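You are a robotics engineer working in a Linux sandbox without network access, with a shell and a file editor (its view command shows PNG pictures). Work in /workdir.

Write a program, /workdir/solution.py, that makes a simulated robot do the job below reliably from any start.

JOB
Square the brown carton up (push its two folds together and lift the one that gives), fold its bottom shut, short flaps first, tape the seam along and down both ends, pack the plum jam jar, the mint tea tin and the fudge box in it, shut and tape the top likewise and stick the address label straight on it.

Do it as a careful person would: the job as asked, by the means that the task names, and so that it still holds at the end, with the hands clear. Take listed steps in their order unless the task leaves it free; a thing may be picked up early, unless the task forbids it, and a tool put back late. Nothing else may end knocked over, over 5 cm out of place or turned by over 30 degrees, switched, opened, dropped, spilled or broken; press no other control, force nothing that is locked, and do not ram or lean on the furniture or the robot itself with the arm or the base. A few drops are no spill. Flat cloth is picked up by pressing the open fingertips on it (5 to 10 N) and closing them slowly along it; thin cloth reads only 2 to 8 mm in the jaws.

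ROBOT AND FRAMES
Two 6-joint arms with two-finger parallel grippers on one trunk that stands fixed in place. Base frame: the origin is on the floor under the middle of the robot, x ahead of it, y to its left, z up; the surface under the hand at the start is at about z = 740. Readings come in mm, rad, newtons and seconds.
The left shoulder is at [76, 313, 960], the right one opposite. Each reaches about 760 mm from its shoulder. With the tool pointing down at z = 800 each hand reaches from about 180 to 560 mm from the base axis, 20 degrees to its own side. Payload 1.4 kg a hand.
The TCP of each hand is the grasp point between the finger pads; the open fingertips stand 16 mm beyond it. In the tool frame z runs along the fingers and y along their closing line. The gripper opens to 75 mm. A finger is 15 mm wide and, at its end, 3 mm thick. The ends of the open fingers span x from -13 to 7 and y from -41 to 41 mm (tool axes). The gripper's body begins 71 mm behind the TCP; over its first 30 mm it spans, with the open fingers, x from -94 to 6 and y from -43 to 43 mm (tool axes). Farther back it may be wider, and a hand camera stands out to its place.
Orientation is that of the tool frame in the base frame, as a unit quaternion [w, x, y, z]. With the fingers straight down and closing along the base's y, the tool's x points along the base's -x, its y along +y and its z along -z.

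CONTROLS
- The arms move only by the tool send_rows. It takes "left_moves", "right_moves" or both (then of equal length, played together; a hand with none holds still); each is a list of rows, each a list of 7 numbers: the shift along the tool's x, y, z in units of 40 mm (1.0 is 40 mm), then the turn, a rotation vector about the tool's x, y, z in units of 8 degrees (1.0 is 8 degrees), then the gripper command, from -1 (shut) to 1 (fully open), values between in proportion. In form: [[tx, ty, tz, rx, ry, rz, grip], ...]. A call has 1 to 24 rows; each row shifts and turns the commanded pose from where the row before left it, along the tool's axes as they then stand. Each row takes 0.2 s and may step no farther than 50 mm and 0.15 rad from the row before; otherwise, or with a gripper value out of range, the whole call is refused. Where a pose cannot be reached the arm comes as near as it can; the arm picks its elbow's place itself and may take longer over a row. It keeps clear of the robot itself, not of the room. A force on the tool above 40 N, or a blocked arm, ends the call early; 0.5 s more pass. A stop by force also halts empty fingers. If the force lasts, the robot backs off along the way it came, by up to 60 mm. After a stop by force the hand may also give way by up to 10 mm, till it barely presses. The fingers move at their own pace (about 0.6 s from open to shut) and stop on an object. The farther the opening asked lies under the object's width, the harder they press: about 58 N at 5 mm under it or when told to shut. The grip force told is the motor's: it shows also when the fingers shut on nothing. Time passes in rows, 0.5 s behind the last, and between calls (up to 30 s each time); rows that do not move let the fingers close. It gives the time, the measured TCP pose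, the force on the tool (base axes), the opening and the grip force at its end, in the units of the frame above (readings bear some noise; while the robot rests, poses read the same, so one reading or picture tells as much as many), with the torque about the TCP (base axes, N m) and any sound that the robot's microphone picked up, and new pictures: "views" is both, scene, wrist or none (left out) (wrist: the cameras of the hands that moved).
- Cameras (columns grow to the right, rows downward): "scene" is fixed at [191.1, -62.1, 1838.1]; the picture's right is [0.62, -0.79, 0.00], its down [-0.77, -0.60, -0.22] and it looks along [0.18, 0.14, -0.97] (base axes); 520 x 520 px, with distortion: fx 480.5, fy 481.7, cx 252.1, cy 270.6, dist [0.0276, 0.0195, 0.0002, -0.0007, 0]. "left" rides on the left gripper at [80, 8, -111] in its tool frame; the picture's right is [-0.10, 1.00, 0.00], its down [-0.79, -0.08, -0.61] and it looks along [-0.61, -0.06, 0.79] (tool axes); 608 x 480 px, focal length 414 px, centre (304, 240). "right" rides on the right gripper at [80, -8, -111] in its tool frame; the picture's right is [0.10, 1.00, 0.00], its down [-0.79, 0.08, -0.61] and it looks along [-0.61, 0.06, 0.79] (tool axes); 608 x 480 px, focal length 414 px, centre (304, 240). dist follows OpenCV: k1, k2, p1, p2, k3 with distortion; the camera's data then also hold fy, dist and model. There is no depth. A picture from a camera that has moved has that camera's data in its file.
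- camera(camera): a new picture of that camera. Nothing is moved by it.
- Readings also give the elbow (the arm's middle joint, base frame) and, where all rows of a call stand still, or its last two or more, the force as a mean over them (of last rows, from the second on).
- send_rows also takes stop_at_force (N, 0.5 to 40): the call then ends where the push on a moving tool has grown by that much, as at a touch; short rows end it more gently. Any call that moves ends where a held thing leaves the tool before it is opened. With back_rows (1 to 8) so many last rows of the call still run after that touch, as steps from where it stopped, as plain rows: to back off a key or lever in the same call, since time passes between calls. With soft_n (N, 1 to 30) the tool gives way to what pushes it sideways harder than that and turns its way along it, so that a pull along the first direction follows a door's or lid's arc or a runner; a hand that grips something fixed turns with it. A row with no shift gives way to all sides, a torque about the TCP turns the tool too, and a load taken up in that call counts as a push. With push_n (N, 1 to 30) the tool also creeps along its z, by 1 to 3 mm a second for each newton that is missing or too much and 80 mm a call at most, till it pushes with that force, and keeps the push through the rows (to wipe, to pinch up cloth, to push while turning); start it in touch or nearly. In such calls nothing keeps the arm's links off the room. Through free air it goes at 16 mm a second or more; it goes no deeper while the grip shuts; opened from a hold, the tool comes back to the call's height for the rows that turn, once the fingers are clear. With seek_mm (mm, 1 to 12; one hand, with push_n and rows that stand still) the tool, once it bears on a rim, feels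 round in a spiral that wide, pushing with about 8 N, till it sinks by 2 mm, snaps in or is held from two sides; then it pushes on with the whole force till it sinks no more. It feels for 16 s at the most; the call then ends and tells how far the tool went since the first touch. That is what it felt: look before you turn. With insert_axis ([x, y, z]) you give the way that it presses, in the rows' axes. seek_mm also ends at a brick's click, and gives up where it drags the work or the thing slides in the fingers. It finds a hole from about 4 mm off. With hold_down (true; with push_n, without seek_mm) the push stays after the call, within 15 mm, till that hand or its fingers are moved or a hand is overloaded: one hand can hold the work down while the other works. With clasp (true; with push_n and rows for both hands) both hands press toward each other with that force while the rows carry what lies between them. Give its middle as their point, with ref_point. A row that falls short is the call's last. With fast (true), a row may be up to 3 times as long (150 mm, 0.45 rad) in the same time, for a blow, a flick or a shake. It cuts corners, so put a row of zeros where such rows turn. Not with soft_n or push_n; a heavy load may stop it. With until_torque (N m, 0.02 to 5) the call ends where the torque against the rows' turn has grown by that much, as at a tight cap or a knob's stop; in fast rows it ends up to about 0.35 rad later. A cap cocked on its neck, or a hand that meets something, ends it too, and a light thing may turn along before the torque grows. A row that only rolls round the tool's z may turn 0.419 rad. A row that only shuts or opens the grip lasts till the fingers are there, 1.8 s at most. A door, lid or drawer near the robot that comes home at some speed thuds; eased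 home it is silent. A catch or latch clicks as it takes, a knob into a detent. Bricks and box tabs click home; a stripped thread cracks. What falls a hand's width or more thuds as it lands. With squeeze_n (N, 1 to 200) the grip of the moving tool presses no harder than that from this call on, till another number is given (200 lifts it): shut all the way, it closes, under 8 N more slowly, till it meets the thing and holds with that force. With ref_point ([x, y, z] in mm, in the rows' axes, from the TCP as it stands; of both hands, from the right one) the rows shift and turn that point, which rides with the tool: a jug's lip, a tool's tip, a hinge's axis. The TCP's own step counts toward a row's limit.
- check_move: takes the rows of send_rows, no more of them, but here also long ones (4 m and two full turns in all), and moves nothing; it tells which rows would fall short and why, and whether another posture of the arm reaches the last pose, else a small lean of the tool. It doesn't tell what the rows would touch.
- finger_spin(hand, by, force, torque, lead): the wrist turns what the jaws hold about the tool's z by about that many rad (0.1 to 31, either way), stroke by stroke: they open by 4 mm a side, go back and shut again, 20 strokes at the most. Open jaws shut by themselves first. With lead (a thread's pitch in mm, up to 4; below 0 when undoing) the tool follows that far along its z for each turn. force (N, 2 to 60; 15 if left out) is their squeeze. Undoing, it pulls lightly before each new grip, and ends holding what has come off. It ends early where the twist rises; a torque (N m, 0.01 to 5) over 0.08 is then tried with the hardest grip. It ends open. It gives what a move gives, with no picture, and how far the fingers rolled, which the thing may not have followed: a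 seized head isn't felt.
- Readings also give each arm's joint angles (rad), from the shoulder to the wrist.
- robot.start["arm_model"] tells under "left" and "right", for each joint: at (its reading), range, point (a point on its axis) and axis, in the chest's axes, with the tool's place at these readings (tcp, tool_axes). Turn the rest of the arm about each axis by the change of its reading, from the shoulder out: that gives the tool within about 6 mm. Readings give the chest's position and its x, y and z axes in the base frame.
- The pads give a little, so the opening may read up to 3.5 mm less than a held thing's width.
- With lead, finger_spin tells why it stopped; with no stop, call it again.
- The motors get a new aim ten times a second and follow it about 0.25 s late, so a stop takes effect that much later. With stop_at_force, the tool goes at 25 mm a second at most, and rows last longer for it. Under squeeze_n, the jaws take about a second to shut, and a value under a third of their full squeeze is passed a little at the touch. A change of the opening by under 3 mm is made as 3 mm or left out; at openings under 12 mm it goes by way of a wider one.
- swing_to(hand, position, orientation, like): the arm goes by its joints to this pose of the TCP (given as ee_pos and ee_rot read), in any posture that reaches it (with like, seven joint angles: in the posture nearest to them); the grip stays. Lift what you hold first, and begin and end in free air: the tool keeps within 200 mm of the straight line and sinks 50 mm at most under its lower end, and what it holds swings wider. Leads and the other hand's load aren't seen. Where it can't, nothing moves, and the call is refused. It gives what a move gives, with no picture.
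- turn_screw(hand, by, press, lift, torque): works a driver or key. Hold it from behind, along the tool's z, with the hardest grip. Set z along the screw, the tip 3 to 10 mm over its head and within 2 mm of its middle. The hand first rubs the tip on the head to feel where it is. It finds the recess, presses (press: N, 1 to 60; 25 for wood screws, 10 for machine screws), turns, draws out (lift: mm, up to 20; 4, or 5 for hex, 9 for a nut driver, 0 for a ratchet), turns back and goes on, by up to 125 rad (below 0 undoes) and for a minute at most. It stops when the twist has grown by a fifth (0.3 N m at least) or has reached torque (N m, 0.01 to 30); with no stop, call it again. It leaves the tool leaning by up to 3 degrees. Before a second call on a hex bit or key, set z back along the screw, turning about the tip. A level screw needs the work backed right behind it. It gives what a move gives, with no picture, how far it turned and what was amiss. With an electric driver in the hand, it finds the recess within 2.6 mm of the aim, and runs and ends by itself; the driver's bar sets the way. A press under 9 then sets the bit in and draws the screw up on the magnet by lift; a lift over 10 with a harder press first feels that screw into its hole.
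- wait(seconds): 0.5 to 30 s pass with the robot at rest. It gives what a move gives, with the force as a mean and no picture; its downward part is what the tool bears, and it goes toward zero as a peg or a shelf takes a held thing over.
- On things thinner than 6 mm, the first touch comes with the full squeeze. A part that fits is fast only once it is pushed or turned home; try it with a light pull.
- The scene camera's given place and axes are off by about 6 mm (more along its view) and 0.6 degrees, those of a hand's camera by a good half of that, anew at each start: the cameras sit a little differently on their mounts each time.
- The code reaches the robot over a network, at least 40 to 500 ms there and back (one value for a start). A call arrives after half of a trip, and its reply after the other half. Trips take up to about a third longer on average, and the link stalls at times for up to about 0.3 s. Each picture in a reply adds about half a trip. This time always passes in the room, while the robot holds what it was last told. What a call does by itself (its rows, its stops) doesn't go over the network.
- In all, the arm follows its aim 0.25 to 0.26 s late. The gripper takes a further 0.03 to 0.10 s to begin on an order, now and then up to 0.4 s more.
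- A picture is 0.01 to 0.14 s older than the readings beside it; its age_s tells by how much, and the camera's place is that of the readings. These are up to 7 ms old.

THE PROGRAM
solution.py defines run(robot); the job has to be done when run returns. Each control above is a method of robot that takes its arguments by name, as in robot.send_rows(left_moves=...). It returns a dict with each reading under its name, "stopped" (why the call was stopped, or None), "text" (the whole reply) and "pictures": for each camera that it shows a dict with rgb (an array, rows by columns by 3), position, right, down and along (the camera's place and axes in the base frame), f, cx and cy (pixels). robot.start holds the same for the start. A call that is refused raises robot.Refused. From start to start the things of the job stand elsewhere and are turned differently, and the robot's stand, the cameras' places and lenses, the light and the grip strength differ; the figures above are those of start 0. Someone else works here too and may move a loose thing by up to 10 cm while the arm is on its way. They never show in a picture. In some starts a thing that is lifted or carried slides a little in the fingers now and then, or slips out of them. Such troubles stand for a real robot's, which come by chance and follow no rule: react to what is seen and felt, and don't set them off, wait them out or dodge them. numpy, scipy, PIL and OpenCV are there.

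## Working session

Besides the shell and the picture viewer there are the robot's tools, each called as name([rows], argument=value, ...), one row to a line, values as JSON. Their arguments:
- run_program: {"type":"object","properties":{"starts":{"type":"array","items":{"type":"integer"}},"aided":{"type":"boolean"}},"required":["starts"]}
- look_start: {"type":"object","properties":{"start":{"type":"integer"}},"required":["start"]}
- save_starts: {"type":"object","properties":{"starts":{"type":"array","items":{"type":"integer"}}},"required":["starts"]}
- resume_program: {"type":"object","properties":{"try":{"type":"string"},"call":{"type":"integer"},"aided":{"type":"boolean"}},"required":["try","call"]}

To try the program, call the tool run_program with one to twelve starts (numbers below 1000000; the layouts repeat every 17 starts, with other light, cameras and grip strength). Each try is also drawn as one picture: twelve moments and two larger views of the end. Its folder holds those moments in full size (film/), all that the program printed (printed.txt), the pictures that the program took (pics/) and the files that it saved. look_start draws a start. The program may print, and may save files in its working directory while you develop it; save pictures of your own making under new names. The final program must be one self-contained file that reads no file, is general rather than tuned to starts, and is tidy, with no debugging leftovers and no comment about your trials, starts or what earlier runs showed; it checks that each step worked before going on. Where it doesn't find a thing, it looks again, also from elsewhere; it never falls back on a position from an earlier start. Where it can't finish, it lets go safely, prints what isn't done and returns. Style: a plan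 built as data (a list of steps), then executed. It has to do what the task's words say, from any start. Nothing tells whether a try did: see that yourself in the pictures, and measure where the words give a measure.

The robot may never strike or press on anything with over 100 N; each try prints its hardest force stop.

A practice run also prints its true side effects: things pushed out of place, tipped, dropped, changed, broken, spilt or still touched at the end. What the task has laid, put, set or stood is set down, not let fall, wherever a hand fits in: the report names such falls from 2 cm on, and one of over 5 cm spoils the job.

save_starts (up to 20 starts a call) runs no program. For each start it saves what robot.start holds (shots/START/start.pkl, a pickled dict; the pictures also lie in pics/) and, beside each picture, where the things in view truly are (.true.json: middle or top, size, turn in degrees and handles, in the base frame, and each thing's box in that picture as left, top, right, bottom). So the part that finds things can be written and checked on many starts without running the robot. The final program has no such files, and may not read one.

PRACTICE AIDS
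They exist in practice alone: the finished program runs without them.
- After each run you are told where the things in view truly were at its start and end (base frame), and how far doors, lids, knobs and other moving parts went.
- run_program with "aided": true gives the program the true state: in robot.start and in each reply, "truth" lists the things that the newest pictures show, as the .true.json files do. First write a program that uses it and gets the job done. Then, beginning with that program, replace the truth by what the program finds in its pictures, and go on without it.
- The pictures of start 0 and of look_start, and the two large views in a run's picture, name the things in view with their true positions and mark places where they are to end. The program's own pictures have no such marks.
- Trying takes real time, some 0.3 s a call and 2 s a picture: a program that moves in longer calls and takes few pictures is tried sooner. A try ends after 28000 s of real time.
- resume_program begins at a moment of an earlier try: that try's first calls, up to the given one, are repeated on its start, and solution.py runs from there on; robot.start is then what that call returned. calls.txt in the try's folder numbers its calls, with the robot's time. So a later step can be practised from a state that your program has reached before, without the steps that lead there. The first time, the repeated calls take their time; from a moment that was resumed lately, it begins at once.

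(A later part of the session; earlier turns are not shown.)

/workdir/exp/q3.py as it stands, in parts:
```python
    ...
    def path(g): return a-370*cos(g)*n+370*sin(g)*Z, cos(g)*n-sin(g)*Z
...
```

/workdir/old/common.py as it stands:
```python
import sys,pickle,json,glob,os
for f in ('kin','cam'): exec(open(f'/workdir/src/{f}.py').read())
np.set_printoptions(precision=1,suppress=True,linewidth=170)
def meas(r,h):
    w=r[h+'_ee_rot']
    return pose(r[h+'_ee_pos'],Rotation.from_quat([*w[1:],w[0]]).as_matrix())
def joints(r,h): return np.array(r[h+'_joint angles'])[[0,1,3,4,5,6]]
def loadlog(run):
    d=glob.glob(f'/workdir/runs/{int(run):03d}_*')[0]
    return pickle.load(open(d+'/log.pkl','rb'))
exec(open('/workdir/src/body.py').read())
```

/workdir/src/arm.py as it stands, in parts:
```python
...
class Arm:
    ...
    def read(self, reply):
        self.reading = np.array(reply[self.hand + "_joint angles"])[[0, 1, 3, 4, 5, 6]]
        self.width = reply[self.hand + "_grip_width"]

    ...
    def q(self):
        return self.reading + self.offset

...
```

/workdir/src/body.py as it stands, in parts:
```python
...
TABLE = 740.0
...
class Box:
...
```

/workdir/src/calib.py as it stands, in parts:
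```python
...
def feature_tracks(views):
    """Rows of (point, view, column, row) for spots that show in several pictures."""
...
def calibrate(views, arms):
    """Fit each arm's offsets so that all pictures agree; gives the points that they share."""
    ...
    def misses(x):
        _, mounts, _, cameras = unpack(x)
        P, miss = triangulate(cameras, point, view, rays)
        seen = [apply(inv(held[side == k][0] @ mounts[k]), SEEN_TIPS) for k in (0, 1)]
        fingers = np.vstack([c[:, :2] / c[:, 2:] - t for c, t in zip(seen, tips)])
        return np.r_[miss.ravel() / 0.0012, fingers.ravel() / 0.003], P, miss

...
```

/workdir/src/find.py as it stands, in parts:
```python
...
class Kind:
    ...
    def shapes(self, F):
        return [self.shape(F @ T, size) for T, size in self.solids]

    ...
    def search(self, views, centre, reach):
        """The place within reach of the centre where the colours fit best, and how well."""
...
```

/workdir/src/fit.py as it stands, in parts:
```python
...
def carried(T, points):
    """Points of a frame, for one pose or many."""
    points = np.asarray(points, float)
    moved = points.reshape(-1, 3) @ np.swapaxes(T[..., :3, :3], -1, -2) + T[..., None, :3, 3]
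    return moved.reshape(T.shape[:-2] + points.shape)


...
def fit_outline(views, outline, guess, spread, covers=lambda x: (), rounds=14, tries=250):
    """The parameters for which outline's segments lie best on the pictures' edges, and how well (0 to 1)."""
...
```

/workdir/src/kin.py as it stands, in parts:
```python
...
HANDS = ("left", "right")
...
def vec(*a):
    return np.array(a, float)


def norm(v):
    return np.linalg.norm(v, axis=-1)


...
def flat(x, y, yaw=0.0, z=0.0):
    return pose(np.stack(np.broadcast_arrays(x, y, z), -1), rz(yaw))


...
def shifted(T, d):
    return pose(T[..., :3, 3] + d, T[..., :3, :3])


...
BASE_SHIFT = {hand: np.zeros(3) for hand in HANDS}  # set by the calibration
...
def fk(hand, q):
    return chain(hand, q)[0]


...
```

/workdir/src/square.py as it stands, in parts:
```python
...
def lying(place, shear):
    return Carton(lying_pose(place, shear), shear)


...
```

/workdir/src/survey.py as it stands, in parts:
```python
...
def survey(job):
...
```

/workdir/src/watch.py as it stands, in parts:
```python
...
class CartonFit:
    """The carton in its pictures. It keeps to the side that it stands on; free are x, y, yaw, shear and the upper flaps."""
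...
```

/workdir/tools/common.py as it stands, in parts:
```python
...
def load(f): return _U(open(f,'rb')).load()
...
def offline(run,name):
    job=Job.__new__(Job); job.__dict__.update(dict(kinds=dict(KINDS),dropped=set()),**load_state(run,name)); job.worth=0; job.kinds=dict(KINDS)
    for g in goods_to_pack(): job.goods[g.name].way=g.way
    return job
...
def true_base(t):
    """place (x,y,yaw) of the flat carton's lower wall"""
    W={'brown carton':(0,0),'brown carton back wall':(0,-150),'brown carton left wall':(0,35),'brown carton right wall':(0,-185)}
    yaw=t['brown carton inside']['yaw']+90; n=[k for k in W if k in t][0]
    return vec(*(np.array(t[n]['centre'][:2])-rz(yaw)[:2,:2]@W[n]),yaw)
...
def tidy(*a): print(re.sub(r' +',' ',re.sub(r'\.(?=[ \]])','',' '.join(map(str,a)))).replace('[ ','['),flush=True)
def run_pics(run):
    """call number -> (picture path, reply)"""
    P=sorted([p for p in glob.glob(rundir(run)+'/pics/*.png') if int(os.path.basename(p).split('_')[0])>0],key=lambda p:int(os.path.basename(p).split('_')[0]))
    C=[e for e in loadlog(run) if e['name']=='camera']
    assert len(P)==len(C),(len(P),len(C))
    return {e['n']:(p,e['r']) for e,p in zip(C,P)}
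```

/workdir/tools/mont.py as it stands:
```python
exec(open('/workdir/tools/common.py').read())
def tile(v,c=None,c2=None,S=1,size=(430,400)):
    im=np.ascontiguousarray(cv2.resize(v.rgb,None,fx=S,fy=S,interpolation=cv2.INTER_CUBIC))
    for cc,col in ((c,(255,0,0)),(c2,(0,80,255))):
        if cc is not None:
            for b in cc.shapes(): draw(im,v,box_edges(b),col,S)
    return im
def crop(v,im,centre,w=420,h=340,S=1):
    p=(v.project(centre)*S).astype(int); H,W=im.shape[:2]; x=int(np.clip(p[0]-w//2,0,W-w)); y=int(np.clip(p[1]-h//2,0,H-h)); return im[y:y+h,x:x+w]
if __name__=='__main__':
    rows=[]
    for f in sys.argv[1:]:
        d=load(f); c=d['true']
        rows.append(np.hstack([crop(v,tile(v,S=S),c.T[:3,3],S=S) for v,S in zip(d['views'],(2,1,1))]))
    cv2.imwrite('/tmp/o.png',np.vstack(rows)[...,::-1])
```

```bash
cd /workdir && cut -c1-140 runs/098_start165/out.txt | head -12; echo; cut -c1-140 runs/098_start160/out.txt | sed -n 4,30p; echo; cut -c1-140 runs/098_start167/out.txt | sed -n 4,22p; cat src/square.py
```

```text
-- 0 look round
== mark 1 call 48 t 76.9 real 92
-- 1 find the things
     48 locate tray True [606.2 392.2 -44.3] err [-5.8 -1.8 -0.3]
     48 locate feeder False None err 
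     48 locate gun False None err 
     48 locate carton False None err 
     48 locate fudge box True [577.  362.9 -42.1] err [-4.   0.9 -0.1]
     48 locate plum jam jar True [594.1 460.8   0. ] err [-5.9 -0.2  0. ]
     48 locate mint tea tin True [669.9 389.3   0. ] err [-6.1  1.3  0. ]
     55 locate gun False None err 
     58 locate gun False None err 

     48 locate tray True [502.8 357.8  56.5] err [-3.2  9.8 -0.5]
     48 locate feeder True [ 502.  -255.5   -6.1] err [-0.6 -6.4  1.9]
     48 locate gun True [ 435.1 -448.2  -12.4] err [ 3.1 -8.2  2.6]
     48 locate fudge box True [544.3 330.4  58.1] err [ 0.3  6.4 -0.9]
     48 locate plum jam jar True [441.6 332.6   0. ] err [-1.4  9.6 -0. ]
     48 locate mint tea tin True [501.2 420.5   0. ] err [ 2.2  8.5 -0. ]
     57 [542 14 746] y-90 sh2 [0 0 0 0] | err 8 1° sh-0 fl[0 0 0 0]
== mark 2 call 57 t 107.7 real 240
-- 2 draw the flat carton within reach
     72 [511 -5 746] y-90 sh2 [0 0 0 0] | err 9 1° sh-0 fl[0 0 0 0]
-- 2 draw the flat carton within reach
     86 [510 -6 746] y-90 sh2 [0 0 0 0] | err 8 1° sh0 fl[0 0 0 0]
-- 2 draw the flat carton within reach
     100 [507 -2 746] y-90 sh2 [0 0 0 0] | err 9 1° sh-0 fl[0 0 0 0]
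== mark 3 call 100 t 262.8 real 530
-- 3 lift the fold that gives
     126 [510 0 746] y-90 sh2 [0 0 0 0] | err 9 1° sh-0 fl[0 0 0 0]
-- 3 lift the fold that gives
     152 [514 2 746] y-90 sh2 [0 0 0 0] | err 9 1° sh0 fl[0 0 0 0]
-- 3 lift the fold that gives
     178 [517 4 746] y-90 sh2 [0 0 0 0] | err 9 1° sh-0 fl[0 0 0 0]
-- 3 lift the fold that gives
     204 [520 3 746] y-90 sh2 [0 0 0 0] | err 9 1° sh-0 fl[0 0 0 0]
-- 3 lift the fold that gives
     230 [524 4 746] y-90 sh2 [0 0 0 0] | err 9 1° sh-0 fl[0 0 0 0]
GAVE UP it did not work
LEFT OFF lift the fold that gives it did not work

     47 locate tray True [479.7 421.4 -93.1] err [-6.3  3.4 -0.1]
     56 [305 91 746] y-90 sh2 [0 0 0 0]
== mark 2 call 56 t 105.8 real 253
-- 2 draw the flat carton within reach
     70 [426 45 746] y-90 sh2 [0 0 0 0]
== mark 3 call 70 t 167.5 real 419
-- 3 lift the fold that gives
     96 [431 52 763] y-90 sh15 [0 0 0 0]
== mark 4 call 96 t 219.8 real 496
-- 4 push the folds together
     121 [433 77 799] y-90 sh47 [0 0 0 0]
== mark 5 call 121 t 279.4 real 579
-- 5 set the carton square
trouble as I set the carton square: no room or reach for the left hand
-- 5 set the carton square
trouble as I set the carton square: no room or reach for the left hand
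-- 5 set the carton square
trouble as I set the carton square: no room or reach for the left hand
-- 5 set the carton square

# ---------------------------------------------------------------- squaring the carton

TABLE_FRICTION = 0.55
FLAP_END = HALF_DEPTH[0] + FLAP
LOOSE, LOOSENED, PAST_SQUARE, FULLY_BENT = 8.0, 44.0, 104.0, 135.0
BUT_CARTON = dict(but=("arm", "carton"), touching=("table",))


def lying(place, shear):
    return Carton(lying_pose(place, shear), shear)


def along_short_wall(shear, radius=SHORT, out=BOARD):
    """A point on the short wall that rises, in the frame of the wall that lies on the table."""
    return vec(0, -LONG / 2 - radius * cos(shear) - out * sin(shear), TABLE + BOARD + radius * sin(shear) - out * cos(shear))


def to_far_fold(shear):
    return unit(vec(0, LONG + SHORT * cos(shear), -SHORT * sin(shear)))


def drag(way):
    return 5 * (1.1 * TABLE_FRICTION * unit(way[2] - way[1] + 1e-6) - Z)


def plan_slide(job, carton, goal):
    start, end, paths = flat(*carton.base()), flat(*goal), {}
    for share in (0.25, 0.5, 0.75):
        job.need_room(lying(carton.base() * (1 - share) + goal * share, 2).shapes(), 0, 0.3)
    job.worth -= norm((goal - carton.base()) / (400, 400, 80))
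    top = TABLE + 2 * BOARD + SHORT * sin(carton.shear) * vec(0.2, 1)
    for hand, y, z in zip(HANDS, (80, -150), top):
        spots = np.array([[apply(F, (x, y, z + up)) for F, up in ((start, 50), (start, 0), (end, 0), (end, 50))]
                          for x in (0, 45, 95)])
        options = touch_at(spots[:, None], Z, ATTITUDES[:, None]).reshape(-1, 4, 4, 4)
        other = body("left", ik("left", paths["left"]), 0).reshape(-1, 4) if paths else None
        paths[hand] = job.best(hand, options, 0, np.add.outer((0, 0.2, 0.5), LEAN / 60).ravel(), other=other, push=drag(spots[0]),
                               but=("carton",) if paths else ("arm", "carton"), touching=("table",))
    return paths


def slide(job, goal):
    """Press on the flat carton with both hands and draw it to the goal."""
    paths = plan_slide(job, job.carton, goal)
    job.reach({h: P[0] for h, P in paths.items()}, 0)
    job.move(step=8, hold=1, **{h: [P[1], loaded(h, P[1], -5 * Z), *loaded(h, P[1:3], drag(P[:, :3, 3]))] for h, P in paths.items()})
    job.move(step=12, **{h: [loaded(h, P[2], -3 * Z), P[2], P[3]] for h, P in paths.items()})
    job.expect(lying(goal, 2))


def plan_loosening(job, carton):
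    F = flat(*carton.base())
    slant, lean, side = grid((17, 22, 27, 32), range(0, 61, 10), (1, -1))
    pin = apply(F, (-FLAP_END - 9, -15, TABLE + 3))
    options = shifted(toes(pin, F[:3, 0], slant, lean, side)[:, None], np.outer((0, -12), F[:3, 0]))
    left, _ = job.best("left", options, 0, abs(slant - 27) / 20 + abs(lean - 15) / 100, want=12, push=-11 * Z, **BUT_CARTON)
    along, slant, lean, side = grid((-34, -20), (21, 28, 35, 42), range(0, 61, 10), (1, -1))
    folds = apply(F, vec(0, -LONG / 2 - SHORT - 10, TABLE + 3) + np.outer(along, X))
    right, = job.best("right", toes(folds, F[:3, 1], slant, lean, side)[:, None], 0,
                      abs(slant - 42) / 30 + abs(lean - 10) / 60 + abs(along + 20) / 100, want=12, **BUT_CARTON)
    job.need_table(pin, folds[0])
    return dict(left=left, right=right)


def loosen(job):
    """Dead flat, the folds only lock when pushed: hold the lower flap by its bare rim and raise the free fold."""
    ahead, across = flat(*job.carton.base())[:3, :2].T
    poses = plan_loosening(job, job.carton)
    job.reach({h: shifted(T, 40 * Z) for h, T in poses.items()}, 0)
    left, right = job.feel_down(**poses).values()
    job.move(step=6, left=[shifted(left, 6 * Z), shifted(left, 6 * Z - 12 * ahead)], right=[shifted(right, 2 * Z)] * 2)
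    job.ease(left=shifted(left, 6 * Z + 3 * ahead))
    job.move(step=3, hold=1, left=shifted(left, 6 * Z + 15 * ahead))
    pin = pose(job.arms["left"].pose[:3, 3] - 3 * Z + 3 * ahead, left[:3, :3])
    job.move(step=4, hold=1, left=[pin, loaded("left", pin, ahead - 11 * Z, TOE)])
    pinned = 0.3 < (apply(job.arms["left"].pose, TOE) - apply(left, TOE))[2] < 6.5
    right = shifted(right, 1.5 * Z + 9 * across)
    turn = flat(0, 0, bearing(ahead))[:3, :3]

    def lifted(shear):
        push = min(2 + shear / 6, 6) * turn @ to_far_fold(shear)
        way = turn @ (along_short_wall(shear) - along_short_wall(2))
        return loaded("right", shifted(right, way), push + Z, TOE), loaded("left", pin, ahead - 11 * Z - push * vec(0.5, 0.5, 0), TOE)

    if pinned:
        job.move(step=3, right=right)
        arc = [lifted(s) for s in np.linspace(2, LOOSENED, 8)]
        job.move(step=6, hold=3, right=[a[0] for a in arc], left=[a[1] for a in arc])
        job.move(step=10, right=[a[0] for a in arc[:1:-1]], left=[a[1] for a in arc[:1:-1]])
    job.move(step=10, left=[pin, shifted(pin, 6 * Z - 15 * ahead), shifted(pin, 50 * Z - 25 * ahead)],
             right=[shifted(right, 20 * Z - 5 * across), shifted(right, 25 * Z - 10 * across), shifted(right, 60 * Z - 10 * across)])
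    if not pinned:
        raise Failed("the fingertip missed the lower flap's rim")
    job.expect(lying(job.carton.base(), 14))


def plan_bending(job, carton, shear):
    """The right hand's way with the free fold as the carton is bent to that shear, and the shears on it."""
    F = flat(*carton.base())
    shears = np.linspace(carton.shear, shear, int(shear - carton.shear) // 7 + 2)
    for s in shears[::-5]:
        job.need_room(lying(carton.base(), s).shapes(), -5, 5 / len(shears))
    spots = [along_short_wall(s) + vec(-15, -3, -12) if s < 90 else along_short_wall(s, SHORT - 12, BOARD + 3) - 15 * X
             for s in shears]
    spots = apply(F, [spots[0] - 10 * Y] + spots)
    spots[:, 2] = np.maximum(spots[:, 2], TABLE + 6)
    slant, lean, side = grid((2, 8, 14, 20), range(0, 61, 10), (1, -1))
    options = np.stack([toes(p, F[:3, 1], slant, lean, side) for p in spots], 1)
    return job.best("right", options, 0, abs(slant - 14) / 20 + abs(lean - 10) / 100, want=12, **BUT_CARTON), shears


def bend(job, left, press, right, shears, seconds):
    """While the left hand holds at the end of its way, the right one pushes the free fold along its arc, and lets it back."""
    turn = rz(job.carton.base()[2])
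    job.reach(dict(right=shifted(right[0], 45 * Z)), 0)
    job.ease(right=right[0])
    dips = np.interp(shears, (0, 90, FULLY_BENT), (-4, 27, 65))
    sizes = np.interp(shears, (shears[0], shears[0] + 25, 100, 125, FULLY_BENT), (2, 6.5, 5.5, 6, 10))
    pushes = [size * turn @ vec(0, cos(dip), -sin(dip)) for size, dip in zip(sizes, dips)]
    job.move(step=7, hold=1, right=[loaded("right", shifted(T, 4 * turn @ Y), f, TOE) for T, f in zip(right[1:], pushes)],
             left=[loaded("left", left[-1], -press * Z - f * vec(0.6, 0.6, 0), TOE) for f in pushes])
    job.call("wait", seconds=seconds)
    back = right[1:][shears > shears[-1] - 62][::-1]
    job.move(step=8, right=[*back, shifted(back[-1], 45 * Z - 15 * turn @ Y)])
    job.move(step=10, left=left[::-1])


def plan_pushing(job, carton):
    F = flat(*carton.base())
    stop = apply(F, (-15, LONG / 2 + 8, TABLE + 3))
    job.need_table(stop)
    slant, lean, side = grid((22, 30, 38, 46), range(0, 61, 10), (1, -1))
    left, = job.best("left", toes(stop, -F[:3, 1], slant, lean, side)[:, None], 0, abs(slant - 42) / 25 + lean / 100,
                     want=12, push=-9 * Z, **BUT_CARTON)
    return left, *plan_bending(job, carton, PAST_SQUARE)


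def push_folds(job):
    """One hand stops a fold; the other pushes the opposite fold towards it and lifts it till the carton is square."""
    left, *way = plan_pushing(job, job.carton)
    job.reach(dict(left=shifted(left, 40 * Z)), 0)
    left = job.feel_down(left=left)["left"]
    job.move(step=8, left=loaded("left", left, -9 * Z, TOE))
    bend(job, [left @ pose(-70 * Z), shifted(left @ pose(-15 * Z), 5 * Z), left], 9, *way, 3)
    job.expect(lying(job.carton.base(), 52))


def plan_setting(job, carton):
    place = carton.base()
    depth, across, k = grid((14, 26, 40), (-15, 15, 42), np.flatnonzero(LEAN >= 20))
    R = ATTITUDES[k.astype(int)]
    spots = apply(flat(*place), np.c_[depth - FLAP_END, across, 0 * k + TABLE + BOARD])
    touch = touch_at(spots, Z, R)
    options = shifted(touch[:, None] @ pose(np.outer((44, 22, 0, 0), -Z)), np.outer((12, 12, 12, 0), Z))
    now, square, bent = (lying(place, s).shapes(but=(0, 4)) for s in (carton.shear, 92, FULLY_BENT))
    cost = (40 - depth) / 40 + abs(across - 10) / 100 + LEAN[k.astype(int)] / 80
    left = job.best("left", options, 0, cost, want=18, avoid=[now + square] * 3 + [now + bent], push=-14 * Z, **BUT_CARTON)
    return left, *plan_bending(job, carton, FULLY_BENT)


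def set_square(job):
    """The creases spring back, so hold the carton down from inside and bend it well past square."""
    left, *way = plan_setting(job, job.carton)
    job.reach(dict(left=left[0]), 0)
    job.ease(left=left[1])
    job.move(step=8, left=[*left[2:], loaded("left", left[-1], -13 * Z)])
    bend(job, left, 13, *way, 15)
    job.expect(lying(job.carton.base(), 90))
```

```bash
cd /workdir && cat src/calib.py src/survey.py; awk '$1>=58 && $1<=64 || $1>=101 && $1<=118' runs/098_start160/trace.txt | cut -c1-130
```

```text
# ---------------------------------------------------------------- self-calibration

SEEN_TIPS = np.array([[6.0, -39.4, 16.0], [6.0, 39.6, 16.0]])
DOUBT = [0.6, 0.5, 0.5, 3, 3, 3, 3, 3, 4, 0.3, 0.3, 0.3, 3, 3, 4]  # joints, camera place and turn, arm's place
PLAY = 0.13


def feature_tracks(views):
    """Rows of (point, view, column, row) for spots that show in several pictures."""
    sift, found = cv2.SIFT_create(1800, contrastThreshold=0.015), []
    for view in views:
        keys, d = sift.detectAndCompute(cv2.cvtColor(view.rgb, cv2.COLOR_RGB2GRAY), view.mask)
        d = np.zeros((0, 128), np.float32) if d is None else d
        found.append((np.reshape([k.pt for k in keys], (-1, 2)) - 0.25, np.sqrt(d / d.sum(1, keepdims=True))))
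    parent = {}

    def root(a):
        while parent.setdefault(a, a) != a:
            a = parent[a]
        return a

    for i, j in itertools.combinations(range(len(views)), 2):
        if min(len(found[i][0]), len(found[j][0])) < 12:
            continue
        ra, rb = unit(views[i].rays(found[i][0])), unit(views[j].rays(found[j][0]))
        planes = unit(np.cross(ra, views[j].T[:3, 3] - views[i].T[:3, 3]))
        d = np.where(np.abs(planes @ rb.T) < 0.14, 1 - found[i][1] @ found[j][1].T, 1.0)
        best, two = d.argmin(1), np.partition(d, 1, axis=1)
        a = np.nonzero((two[:, 0] < 0.62 * two[:, 1]) & (d.argmin(0)[best] == np.arange(len(d))))[0]
        if len(a) < 12:
            continue
        _, fits = cv2.findEssentialMat(found[i][0][a], found[j][0][best[a]], views[i].K, cv2.RANSAC, 0.999, 0.8)
        if fits is not None and fits.sum() >= max(12, 0.3 * len(a)):
            for k in a[fits.ravel() > 0]:
                parent[root((i, k))] = root((j, best[k]))
    groups = {}
    for a in list(parent):
        groups.setdefault(root(a), []).append(a)
    used, rows = np.zeros(len(views)), []
    for n, group in enumerate(sorted(groups.values(), key=len, reverse=True)):
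        among = [i for i, _ in group]
        if len(set(among)) == len(among) and used[among].min() < 120:
            used[among] += 1
            rows += [(n, i, *found[i][0][k]) for i, k in group]
    return np.reshape(rows, (-1, 4))


def triangulate(cameras, point, view, rays):
    """The points, and by how much (rad) each ray misses its point."""
    R, origin = cameras[view, :3, :3], cameras[view, :3, 3]
    d = unit(np.einsum("nij,nj->ni", R, rays))
    across = np.eye(3) - d[:, :, None] * d[:, None, :]
    A, b = np.zeros((point.max() + 1, 3, 3)), np.zeros((point.max() + 1, 3))
    np.add.at(A, point, across)
    np.add.at(b, point, np.einsum("nij,nj->ni", across, origin))
    P = np.linalg.solve(A + 1e-9 * np.eye(3), b[..., None])[..., 0]
    c = np.einsum("nji,nj->ni", R, P[point] - origin)
    return P, c[:, :2] / np.maximum(c[:, 2:], 50) - rays[:, :2]


def fingertip_pixels(views):
    """Where the open fingers end: they are dark in every picture, the background is not."""
    bright = np.sort([v.rgb.max(2) for v in views], 0)[-2].astype(np.float32)
    bright, tips = cv2.GaussianBlur(bright, (0, 0), 0.7), []
    for u, v in views[0].project(apply(views[0].T @ inv(views[0].held), SEEN_TIPS)).astype(int):
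        patch = cv2.resize(bright[v - 40:v + 45, u - 45:u + 45], None, fx=4, fy=4)
        dark = patch < (np.percentile(patch, 3) + np.median(patch[:120])) / 2 + 5
        _, labels = cv2.connectedComponents(dark.astype(np.uint8))
        rows, cols = np.nonzero(labels == np.bincount(labels[-1][dark[-1]], minlength=1).argmax())
        end = rows < rows.min() + 8
        tips.append((u - 45 + (cols[end].mean() - 1.5) / 4, v - 40 + (rows.min() - 1.5) / 4))
    return np.array(tips)


def calibrate(views, arms):
    """Fit each arm's offsets so that all pictures agree; gives the points that they share."""
    tracks = feature_tracks(views)
    if len(tracks) < 300:
        raise Failed("the pictures share too little to calibrate the arms")
    side = np.array([HANDS.index(v.hand) for v in views])
    readings, held, K = np.array([v.reading for v in views]), np.array([v.held for v in views]), views[0].K
    point, view = np.unique(tracks[:, 0], return_inverse=True)[1], tracks[:, 1].astype(int)
    rays = np.c_[(tracks[:, 2:] + 0.5 - K[:2, 2]) / K[0, 0], np.ones(len(tracks))]
    tips = [(fingertip_pixels([v for v in views if v.hand == h]) + 0.5 - K[:2, 2]) / K[0, 0] for h in HANDS]
    rest = [ik(h, pose(arm_base(h) + vec(300, 0, -50), FINGERS_DOWN)) for h in HANDS]
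    spread = np.r_[DOUBT, DOUBT, np.full(6 * len(views), PLAY)]

    def unpack(x):
        own, play = (x * spread)[:30].reshape(2, 15), (x * spread)[30:].reshape(-1, 6)
        offsets, mounts = np.radians(own[:, :6]), pose(own[:, 6:9], from_rotvec(own[:, 9:12]))
        shifts = own[:, 12:] + [(fk(h, q) - fk(h, q + o))[:3, 3] + 3 * Z for h, q, o in zip(HANDS, rest, offsets)]
        q = readings + offsets[side] + np.radians(play)
        tools = [shifted(fk(h, q), shift - BASE_SHIFT[h]) for h, shift in zip(HANDS, shifts)]
        return offsets, mounts, shifts, np.where(side[:, None, None], tools[1], tools[0]) @ held @ mounts[side]

    def misses(x):
        _, mounts, _, cameras = unpack(x)
        P, miss = triangulate(cameras, point, view, rays)
        seen = [apply(inv(held[side == k][0] @ mounts[k]), SEEN_TIPS) for k in (0, 1)]
        fingers = np.vstack([c[:, :2] / c[:, 2:] - t for c, t in zip(seen, tips)])
        return np.r_[miss.ravel() / 0.0012, fingers.ravel() / 0.003], P, miss

    x = np.zeros(len(spread))
    for n, scale in enumerate((20, 10, 6, 4, 3, 2, 2, 2)):
        free = np.eye(len(x))[:30 if n < 4 else None]
        e = misses(x)[0]
        w = 1 / np.sqrt(1 + (e / scale) ** 2)
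        J = np.array([(misses(x + 1e-3 * d)[0] - e) * w for d in free]) / 1e-3
        x = x - np.linalg.solve(J @ J.T + np.eye(len(free)), J @ (e * w) + free @ x) @ free
    _, P, miss = misses(x)
    if np.median(norm(miss)) > 0.002:
        raise Failed("the arms' pictures do not agree")
    offsets, mounts, shifts, cameras = unpack(x)
    for k, h in enumerate(HANDS):
        arms[h].recalibrate(offsets[k], mounts[k], shifts[k])
    for v, T in zip(views, cameras):
        v.T = T
    return P[np.bincount(point, norm(miss)) / np.bincount(point) < 0.002]

# ---------------------------------------------------------------- first look round

UNEXPLORED = [standing(flat(500, 0), (2000, 2000, 85)), standing(flat(800, 0), (420, 900, 275)),
              standing(flat(420, -630, -45), (230, 520, 275))]
SURVEY = [  # hand, target, distance, yaw, dip, roll
    ("left", (510, 370, 770), 380, 10, 55, 0),
    ("left", (520, 330, 770), 380, 40, 50, -60),
    ("left", (690, 100, 820), 430, -15, 25, 45),
    ("left", (700, 0, 850), 400, -45, 25, -50),
    ("left", (700, 0, 830), 480, -10, 40, 0),
    ("left", (430, 50, 745), 430, -40, 55, 0),
    ("left", (450, 50, 745), 400, -80, 50, 30),
    ("left", (520, -150, 780), 450, -35, 35, -60),
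    ("left", (700, -50, 850), 480, -30, 10, 70),
    ("left", (540, 330, 770), 360, -20, 50, 50),
    ("right", (420, -480, 760), 400, -25, 55, 0),
    ("right", (480, -330, 780), 370, -30, 50, 50),
    ("right", (500, -290, 790), 350, 20, 55, -50),
    ("right", (690, -100, 820), 430, 15, 25, -45),
    ("right", (700, 0, 850), 400, 45, 25, 50),
    ("right", (700, 0, 830), 480, 10, 40, 0),
    ("right", (430, 0, 745), 430, 40, 55, 0),
    ("right", (450, 0, 745), 400, 80, 50, -30),
    ("right", (700, 50, 850), 480, 30, 10, -70),
    ("right", (470, -400, 770), 380, 0, 45, 0),
]


def survey(job):
    job.things["unexplored"] = UNEXPLORED
    for hand in HANDS:
        job.swing(hand, job.arms[hand].q)
    job.views = [job.look_at(hand, vec(*target), *how) for hand, target, *how in SURVEY]
    for hand in HANDS:
        job.travel(hand, fk(hand, PARKED))
    job.views += [job.look(hand) for hand in HANDS]
    job.points = calibrate(job.views, job.arms)
    job.views.append(job.look("scene"))
    for camera in (*HANDS, "scene"):
        views = [v for v in job.views if (v.hand or "scene") == camera]
        job.tints[camera] = table_tint(views)
        for view in views:
            view.tint = job.tints[camera]
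58 travel:707 t134 l [488.4 153.7 798.6] F[-0.1 -0.1 -0.3] w0
59 travel:707 t138 r [565.1 -51.4 807.8] F[ 0.5 0.5 -1.3] w0
60 slide:1185 t144 l [508.7 141.4 750.4] F[ 1.7 -1.3 -4.8] w0 r [513.3 -68.8 760. ] F[-3.4 -0.2 -6.1] w0
61 slide:1185 t145 l [514.6 137.1 750.2] F[ 1.6 -1.1 -4.5] w0 r [492.9 -74.9 759.9] F[-4.1 -0.6 -5.3] w0
62 slide:1186 t148 l [503.3 142.4 795.2] F[-0.2 0.4 0.4] w0 r [481.2 -78.6 798. ] F[-0.2 -0.1 1.2] w0
63 travel:707 t153 l [ 304.8 369.3 1070.3] F[ 0.6 -0.1 -0.5] w0
64 travel:707 t155 l [ 292.2 371. 1079.2] F[ 0.9 -0. -0.8] w0
101 travel:707 t269 l [371.9 62.7 781.8] F[ 0.1 0.4 -0.6] w0
102 travel:707 t272 r [ 464.7 -197.5 782.2] F[ 1.1 0.8 -1.4] w0
103 feel_down:784 t273 l [372.4 63.6 768.1] F[ 0.6 -0.1 -0.8] w0 r [ 464. -197.8 767.6] F[ 1.6 0.9 -1.6] w0
104 feel_down:784 t274 l [373.1 64. 758.4] F[ 0.3 -0.2 -0.3] w0 r [ 464.8 -195.8 758.4] F[-0. -0. 0.1] w0
105 feel_down:784 t275 l [372.6 62.2 751.1] F[ 0.6 0.1 -1.2] w0 r [ 467.6 -195.9 754.8] F[ 1.3 0.9 -2.5] w0
106 feel_down:785 t277 l [372. 64.1 742.4] F[ 0.9 -0.2 -3.5] w0 r [ 477.7 -193. 752.8] F[-0.7 0.1 -4.5] w0
107 loosen:1210 t279 l [362.5 64.4 747.7] F[-0.9 0.1 1.5] w0 r [ 469.3 -192.9 755.6] F[-2. -1.4 2.4] w0
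108 loosen:1211 t280 l [368.7 62.5 749.6] F[-0.1 0.2 0.8] w0
109 loosen:1211 t281 l [373.5 61.8 748.2] F[-0.3 0.2 0.8] w0
110 loosen:1211 t282 l [376.2 64.1 748.1] F[-0.3 0.1 0.5] w0
111 loosen:1212 t284 l [388.7 63.3 749.3] F[ 0.2 -0.1 -0.1] w0
112 loosen:1214 t288 l [388.1 64.8 744.4] F[ 1.2 0.1 -10.8] w0
113 loosen:1225 t289 r [ 471.1 -182.6 759.1] F[-1.4 -0.9 1. ] w0
114 loosen:1227 t294 l [386.2 61.6 744.6] F[ 2.6 -2.8 -12.5] w0 r [ 462.5 -124.4 849.2] F[-2.2 -1.8 2.6] w0
115 loosen:1227 t296 l [386.8 60.9 745.1] F[ 2.6 -2.8 -12.6] w0 r [ 462. -113.8 860.6] F[-1.9 -1.9 2.6] w0
116 loosen:1228 t299 l [387.5 63.3 744.4] F[ 1.8 -2.1 -11.5] w0 r [ 466.2 -156.1 796.2] F[-1.5 -1.3 2.7] w0
117 loosen:1229 t302 l [367.4 65.2 795.7] F[-0.3 -0.1 -0.2] w0 r [ 464.8 -194. 811.3] F[-1.7 -1.3 2.9] w0
118 travel:707 t305 l [ 293.1 372.3 1080.5] F[ 0.8 -0.4 -0.7] w0
```

```bash
cd /workdir && cat > /tmp/a.py <<'E'
exec(open('/workdir/tools/mont.py').read().split("if __name__")[0])
for f in sorted(glob.glob('runs/09[678]*/data/*survey.pkl'))[eval(sys.argv[1])[0]::2]:
    run=re.search(r'runs/0*(\d+)_start(\d+)',f).expand(r'\1_\2'); job=offline(run,'1'); d=load(f); t=d['truth']; P=job.points
    b=true_base(t); o=[]
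    for h in HANDS:
        V=[v for v in job.views if v.hand==h]
        def outline(x): return carried(flat(x[...,0],x[...,1],x[...,2],TABLE+x[...,3]),CartonFit.outline(F,np.array([[0,0,0,2,0,0,0,0.]]))[0]-TABLE*Z)
        F=CartonFit([],lying(b,2)); x,s=fit_outline(V,outline,vec(*b,0),vec(5,5,1,4),lambda x:[Box(shifted(q.T,x[3]*Z),2*q.half) for q in lying(x[:3],2).shapes()]); o.append((x-vec(*b,0))[[0,1,3]].round())
    low=P[(abs(P[:,2]-TABLE)<15)]; 
    tidy(run,'carton L,R',*o,'shift',*[BASE_SHIFT[h].round() for h in HANDS],'plane',len(low),np.median(low[:,2]-TABLE).round(1) if len(low) else '','n',len(P))
E
tools/par /tmp/a.py '[0,1]' | sort
```

```text
96_119 carton L,R [0 2 2] [-0 -2 2] shift [2 3 8] [-19 -1 7] plane 233 0.5 n 572
96_120 carton L,R [-6 5 7] [-8 1 8] shift [22 6 -9] [-14 3 10] plane 150 8.3 n 549
96_121 carton L,R [-4 -1 1] [-1 1 -1] shift [-2 -1 6] [-6 -1 6] plane 188 1.5 n 500
96_122 carton L,R [-2 -0 -1] [-2 0 0] shift [-5 1 6] [4 3 8] plane 216 1.7 n 642
96_123 carton L,R [-2 -0 1] [-1 0 2] shift [-15 -5 4] [13 -0 5] plane 208 1.7 n 637
96_124 carton L,R [-0 -1 1] [1 0 1] shift [-6 -0 8] [-1 -0 4] plane 262 1.3 n 718
96_125 carton L,R [-2 0 -0] [-2 2 1] shift [24 1 2] [-3 1 5] plane 312 1.5 n 708
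96_127 carton L,R [-4 -0 0] [-2 3 -2] shift [-1 2 15] [-1 1 0] plane 254 -1.2 n 628
96_128 carton L,R [-3 0 3] [-2 -0 3] shift [-2 5 5] [8 1 4] plane 204 2.3 n 624
96_133 carton L,R [-4 -1 2] [-4 1 2] shift [11 0 2] [-6 -5 11] plane 221 2.8 n 637
97_136 carton L,R [-0 -1 1] [0 -0 2] shift [4 1 8] [-16 2 9] plane 189 2.5 n 558
97_137 carton L,R [1 2 2] [-2 -0 3] shift [17 4 1] [-12 5 7] plane 165 3.4 n 627
97_138 carton L,R [-2 1 -1] [-2 0 -1] shift [-0 -1 4] [-10 -2 10] plane 292 2.6 n 637
97_140 carton L,R [-0 -0 -0] [-1 0 2] shift [-15 -6 4] [12 1 7] plane 233 1.2 n 689
97_141 carton L,R [-2 -1 1] [-1 2 1] shift [-7 -1 7] [-1 3 5] plane 193 2.1 n 529
97_143 carton L,R [0 2 1] [0 2 3] shift [-15 1 2] [-1 -6 7] plane 190 3.3 n 499
97_144 carton L,R [-4 -0 0] [-4 -1 1] shift [-5 7 7] [1 -2 9] plane 224 2.6 n 584
97_146 carton L,R [-2 1 0] [-3 -1 3] shift [-15 6 5] [13 -4 6] plane 204 3.3 n 588
97_148 carton L,R [0 -1 0] [0 1 2] shift [-2 -9 2] [17 1 3] plane 233 1.3 n 681
97_150 carton L,R [-7 2 5] [-1 3 -4] shift [8 -1 6] [-14 -8 13] plane 250 -6.4 n 644
97_151 carton L,R [-1 1 1] [0 -0 2] shift [12 4 2] [-3 3 8] plane 235 2.3 n 663
97_152 carton L,R [-1 -2 -1] [-2 1 0] shift [1 -2 5] [5 -4 4] plane 230 3.2 n 660
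98_153 carton L,R [-2 -1 3] [1 -2 1] shift [2 4 8] [-18 -1 7] plane 199 0.8 n 557
98_154 carton L,R [-2 3 4] [-2 6 4] shift [21 3 1] [-10 5 7] plane 172 0.5 n 641
98_155 carton L,R [-2 -1 -1] [-3 1 0] shift [-2 -2 4] [-8 0 10] plane 294 2.7 n 658
98_156 carton L,R [-2 -1 1] [-3 1 -0] shift [-3 -1 6] [5 4 7] plane 215 3.0 n 670
98_158 carton L,R [-1 -0 1] [-0 0 0] shift [-6 -1 7] [-1 1 3] plane 242 1.9 n 636
98_159 carton L,R [-3 0 2] [-2 2 1] shift [23 2 2] [-2 1 5] plane 339 2.5 n 721
98_160 carton L,R [-7 10 2] [-14 -5 6] shift [-12 23 3] [1 -28 4] plane 195 5.5 n 581
98_162 carton L,R [-3 1 2] [-2 -0 3] shift [-2 6 5] [9 1 2] plane 176 1.9 n 647
98_167 carton L,R [-4 0 2] [-2 1 1] shift [11 -2 4] [-9 -5 11] plane 254 0.5 n 653
98_168 carton L,R [-2 2 2] [-0 1 2] shift [14 5 2] [-1 2 6] plane 202 1.6 n 668
98_169 carton L,R [-2 -3 -2] [-1 -1 -1] shift [-3 -1 9] [6 -3 3] plane 227 2.0 n 491
```

```bash
cd /workdir && cat > /tmp/cal.py <<'E'
exec(open('/workdir/tools/mont.py').read().split("if __name__")[0])
import inspect
src=open('/workdir/src/calib.py').read()
src=src.replace("    _, P, miss = misses(x)\n","    e, P, miss = misses(x); globals().update(LX=x,LE=e,LM=miss,LV=view,LP=P,LPT=point)\n").replace("tracks = feature_tracks(views)","tracks = cached(views)").replace("        x = x - np.linalg","        COST.append(int(np.log1p((e/2)**2).sum()*4+x@x))\n        x = x - np.linalg")
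exec(src)
def cached(views):
    f=f'/tmp/tr_{run}.pkl'
    if not os.path.exists(f):
        for v in views: v.T=shifted(fk(v.hand,v.reading),-BASE_SHIFT[v.hand])@v.held
        pickle.dump(feature_tracks(views),open(f,'wb'))
    return pickle.load(open(f,'rb'))
for run in eval(sys.argv[1]):
    COST=[]; job=offline(run,'1'); V=job.views[:-1]; P=calibrate(V,job.arms); low=P[(abs(P[:,2]-TABLE)<15)]
    tidy(run,COST,'tips',LE[-8:],'med',round(1e3*np.median(norm(LM)),2),'plane',np.median(low[:,2]-TABLE).round(1))
    tidy('   L',LX[:15]); tidy('   R',LX[15:30]); tidy('   n',np.bincount(LV,minlength=22),'play',abs(LX[30:].reshape(-1,6)).max(1).round().astype(int))
E
tools/par /tmp/cal.py "['96_120','97_150','98_160','98_159']"
```

```text
96_120 [70475, 36877, 25534, 21837, 20794, 15802, 15367, 15049] tips [15.7 0.1 3.3 -1.6 5.5 1.5 -0.6 0.7] med 0.78 plane 8.3
 L [-1.3 -2.3 0.5 1.6 -1.2 0.6 -3.3 -0.4 -2.9 -1.3 1.1 1.7 0.7 -0.6 -0.7]
 R [0.3 0.4 0.4 -1 -0.1 -1.5 0.5 0.4 -0.8 -1.5 -0.2 -0.2 -0.7 0.6 0.7]
 n [21 12 105 40 85 64 19 92 64 38 126 132 259 209 92 184 129 87 138 168 73 142] play [1 2 2 3 3 2 3 4 2 5 1 2 1 1 1 1 1 2 2 1 2 1]
98_160 [53251, 18033, 16314, 15634, 15454, 11665, 11543, 11523] tips [5.2 -0.4 -0 -1.6 0.5 -0.2 0.6 -0.4] med 0.75 plane 5.5
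 L [2.9 -0.1 0.6 -1.1 0.3 0.9 -0.4 -1.1 -1.1 0.9 0.6 1 0.2 4.6 -0.6]
 R [3.4 -1.2 0.7 0 -0.2 0.9 -0.9 1.2 1.4 -1 0.1 0.5 -0.2 -4.6 0.6]
 n [33 14 107 115 152 59 74 68 116 68 136 141 166 172 120 177 57 39 166 120 108 155] play [1 2 1 2 1 1 2 2 1 2 1 1 1 3 1 1 1 1 2 1 1 1]
97_150 [70752, 33085, 25198, 23040, 22644, 18652, 18306, 18192] tips [-0.7 1.3 -6.2 3.7 -1.6 -2.1 -0.6 0.9] med 0.65 plane -6.4
 L [0.3 3.6 -1.6 0.9 0.6 0.1 0.5 -0.4 -3.4 -1 -0.6 -1.3 -0.1 1.1 -0.2]
 R [0.2 3.9 -1.3 -1 -0.3 0.7 0.5 0.1 -0 0.4 -1.6 -1.6 0.1 -1.1 0.2]
 n [67 22 150 136 173 120 106 93 135 112 153 120 158 148 86 126 43 44 128 131 147 98] play [2 1 2 2 2 1 2 4 1 3 2 1 3 1 1 1 4 1 1 1 3 1]
98_159 [64184, 25209, 17762, 16848, 16763, 10960, 10860, 10856] tips [1.1 0.6 0.4 0.1 -0.3 -1.9 0.7 -2.2] med 0.47 plane 2.5
 L [0.4 0.8 1.3 1.5 -0 0.1 -1.8 -0.3 -0.3 1.3 0.6 1.5 -0 0 -0.1]
 R [0.3 0.2 0.3 -0.2 -0 -1 0.3 -0.2 0.3 -0.7 -0.1 -0.1 0 -0 0.1]
 n [29 16 135 136 190 73 120 158 127 69 130 179 165 171 68 117 65 71 124 128 134 133] play [1 2 1 1 2 1 2 1 1 1 1 1 1 2 2 0 1 2 1 1 1 1]
```

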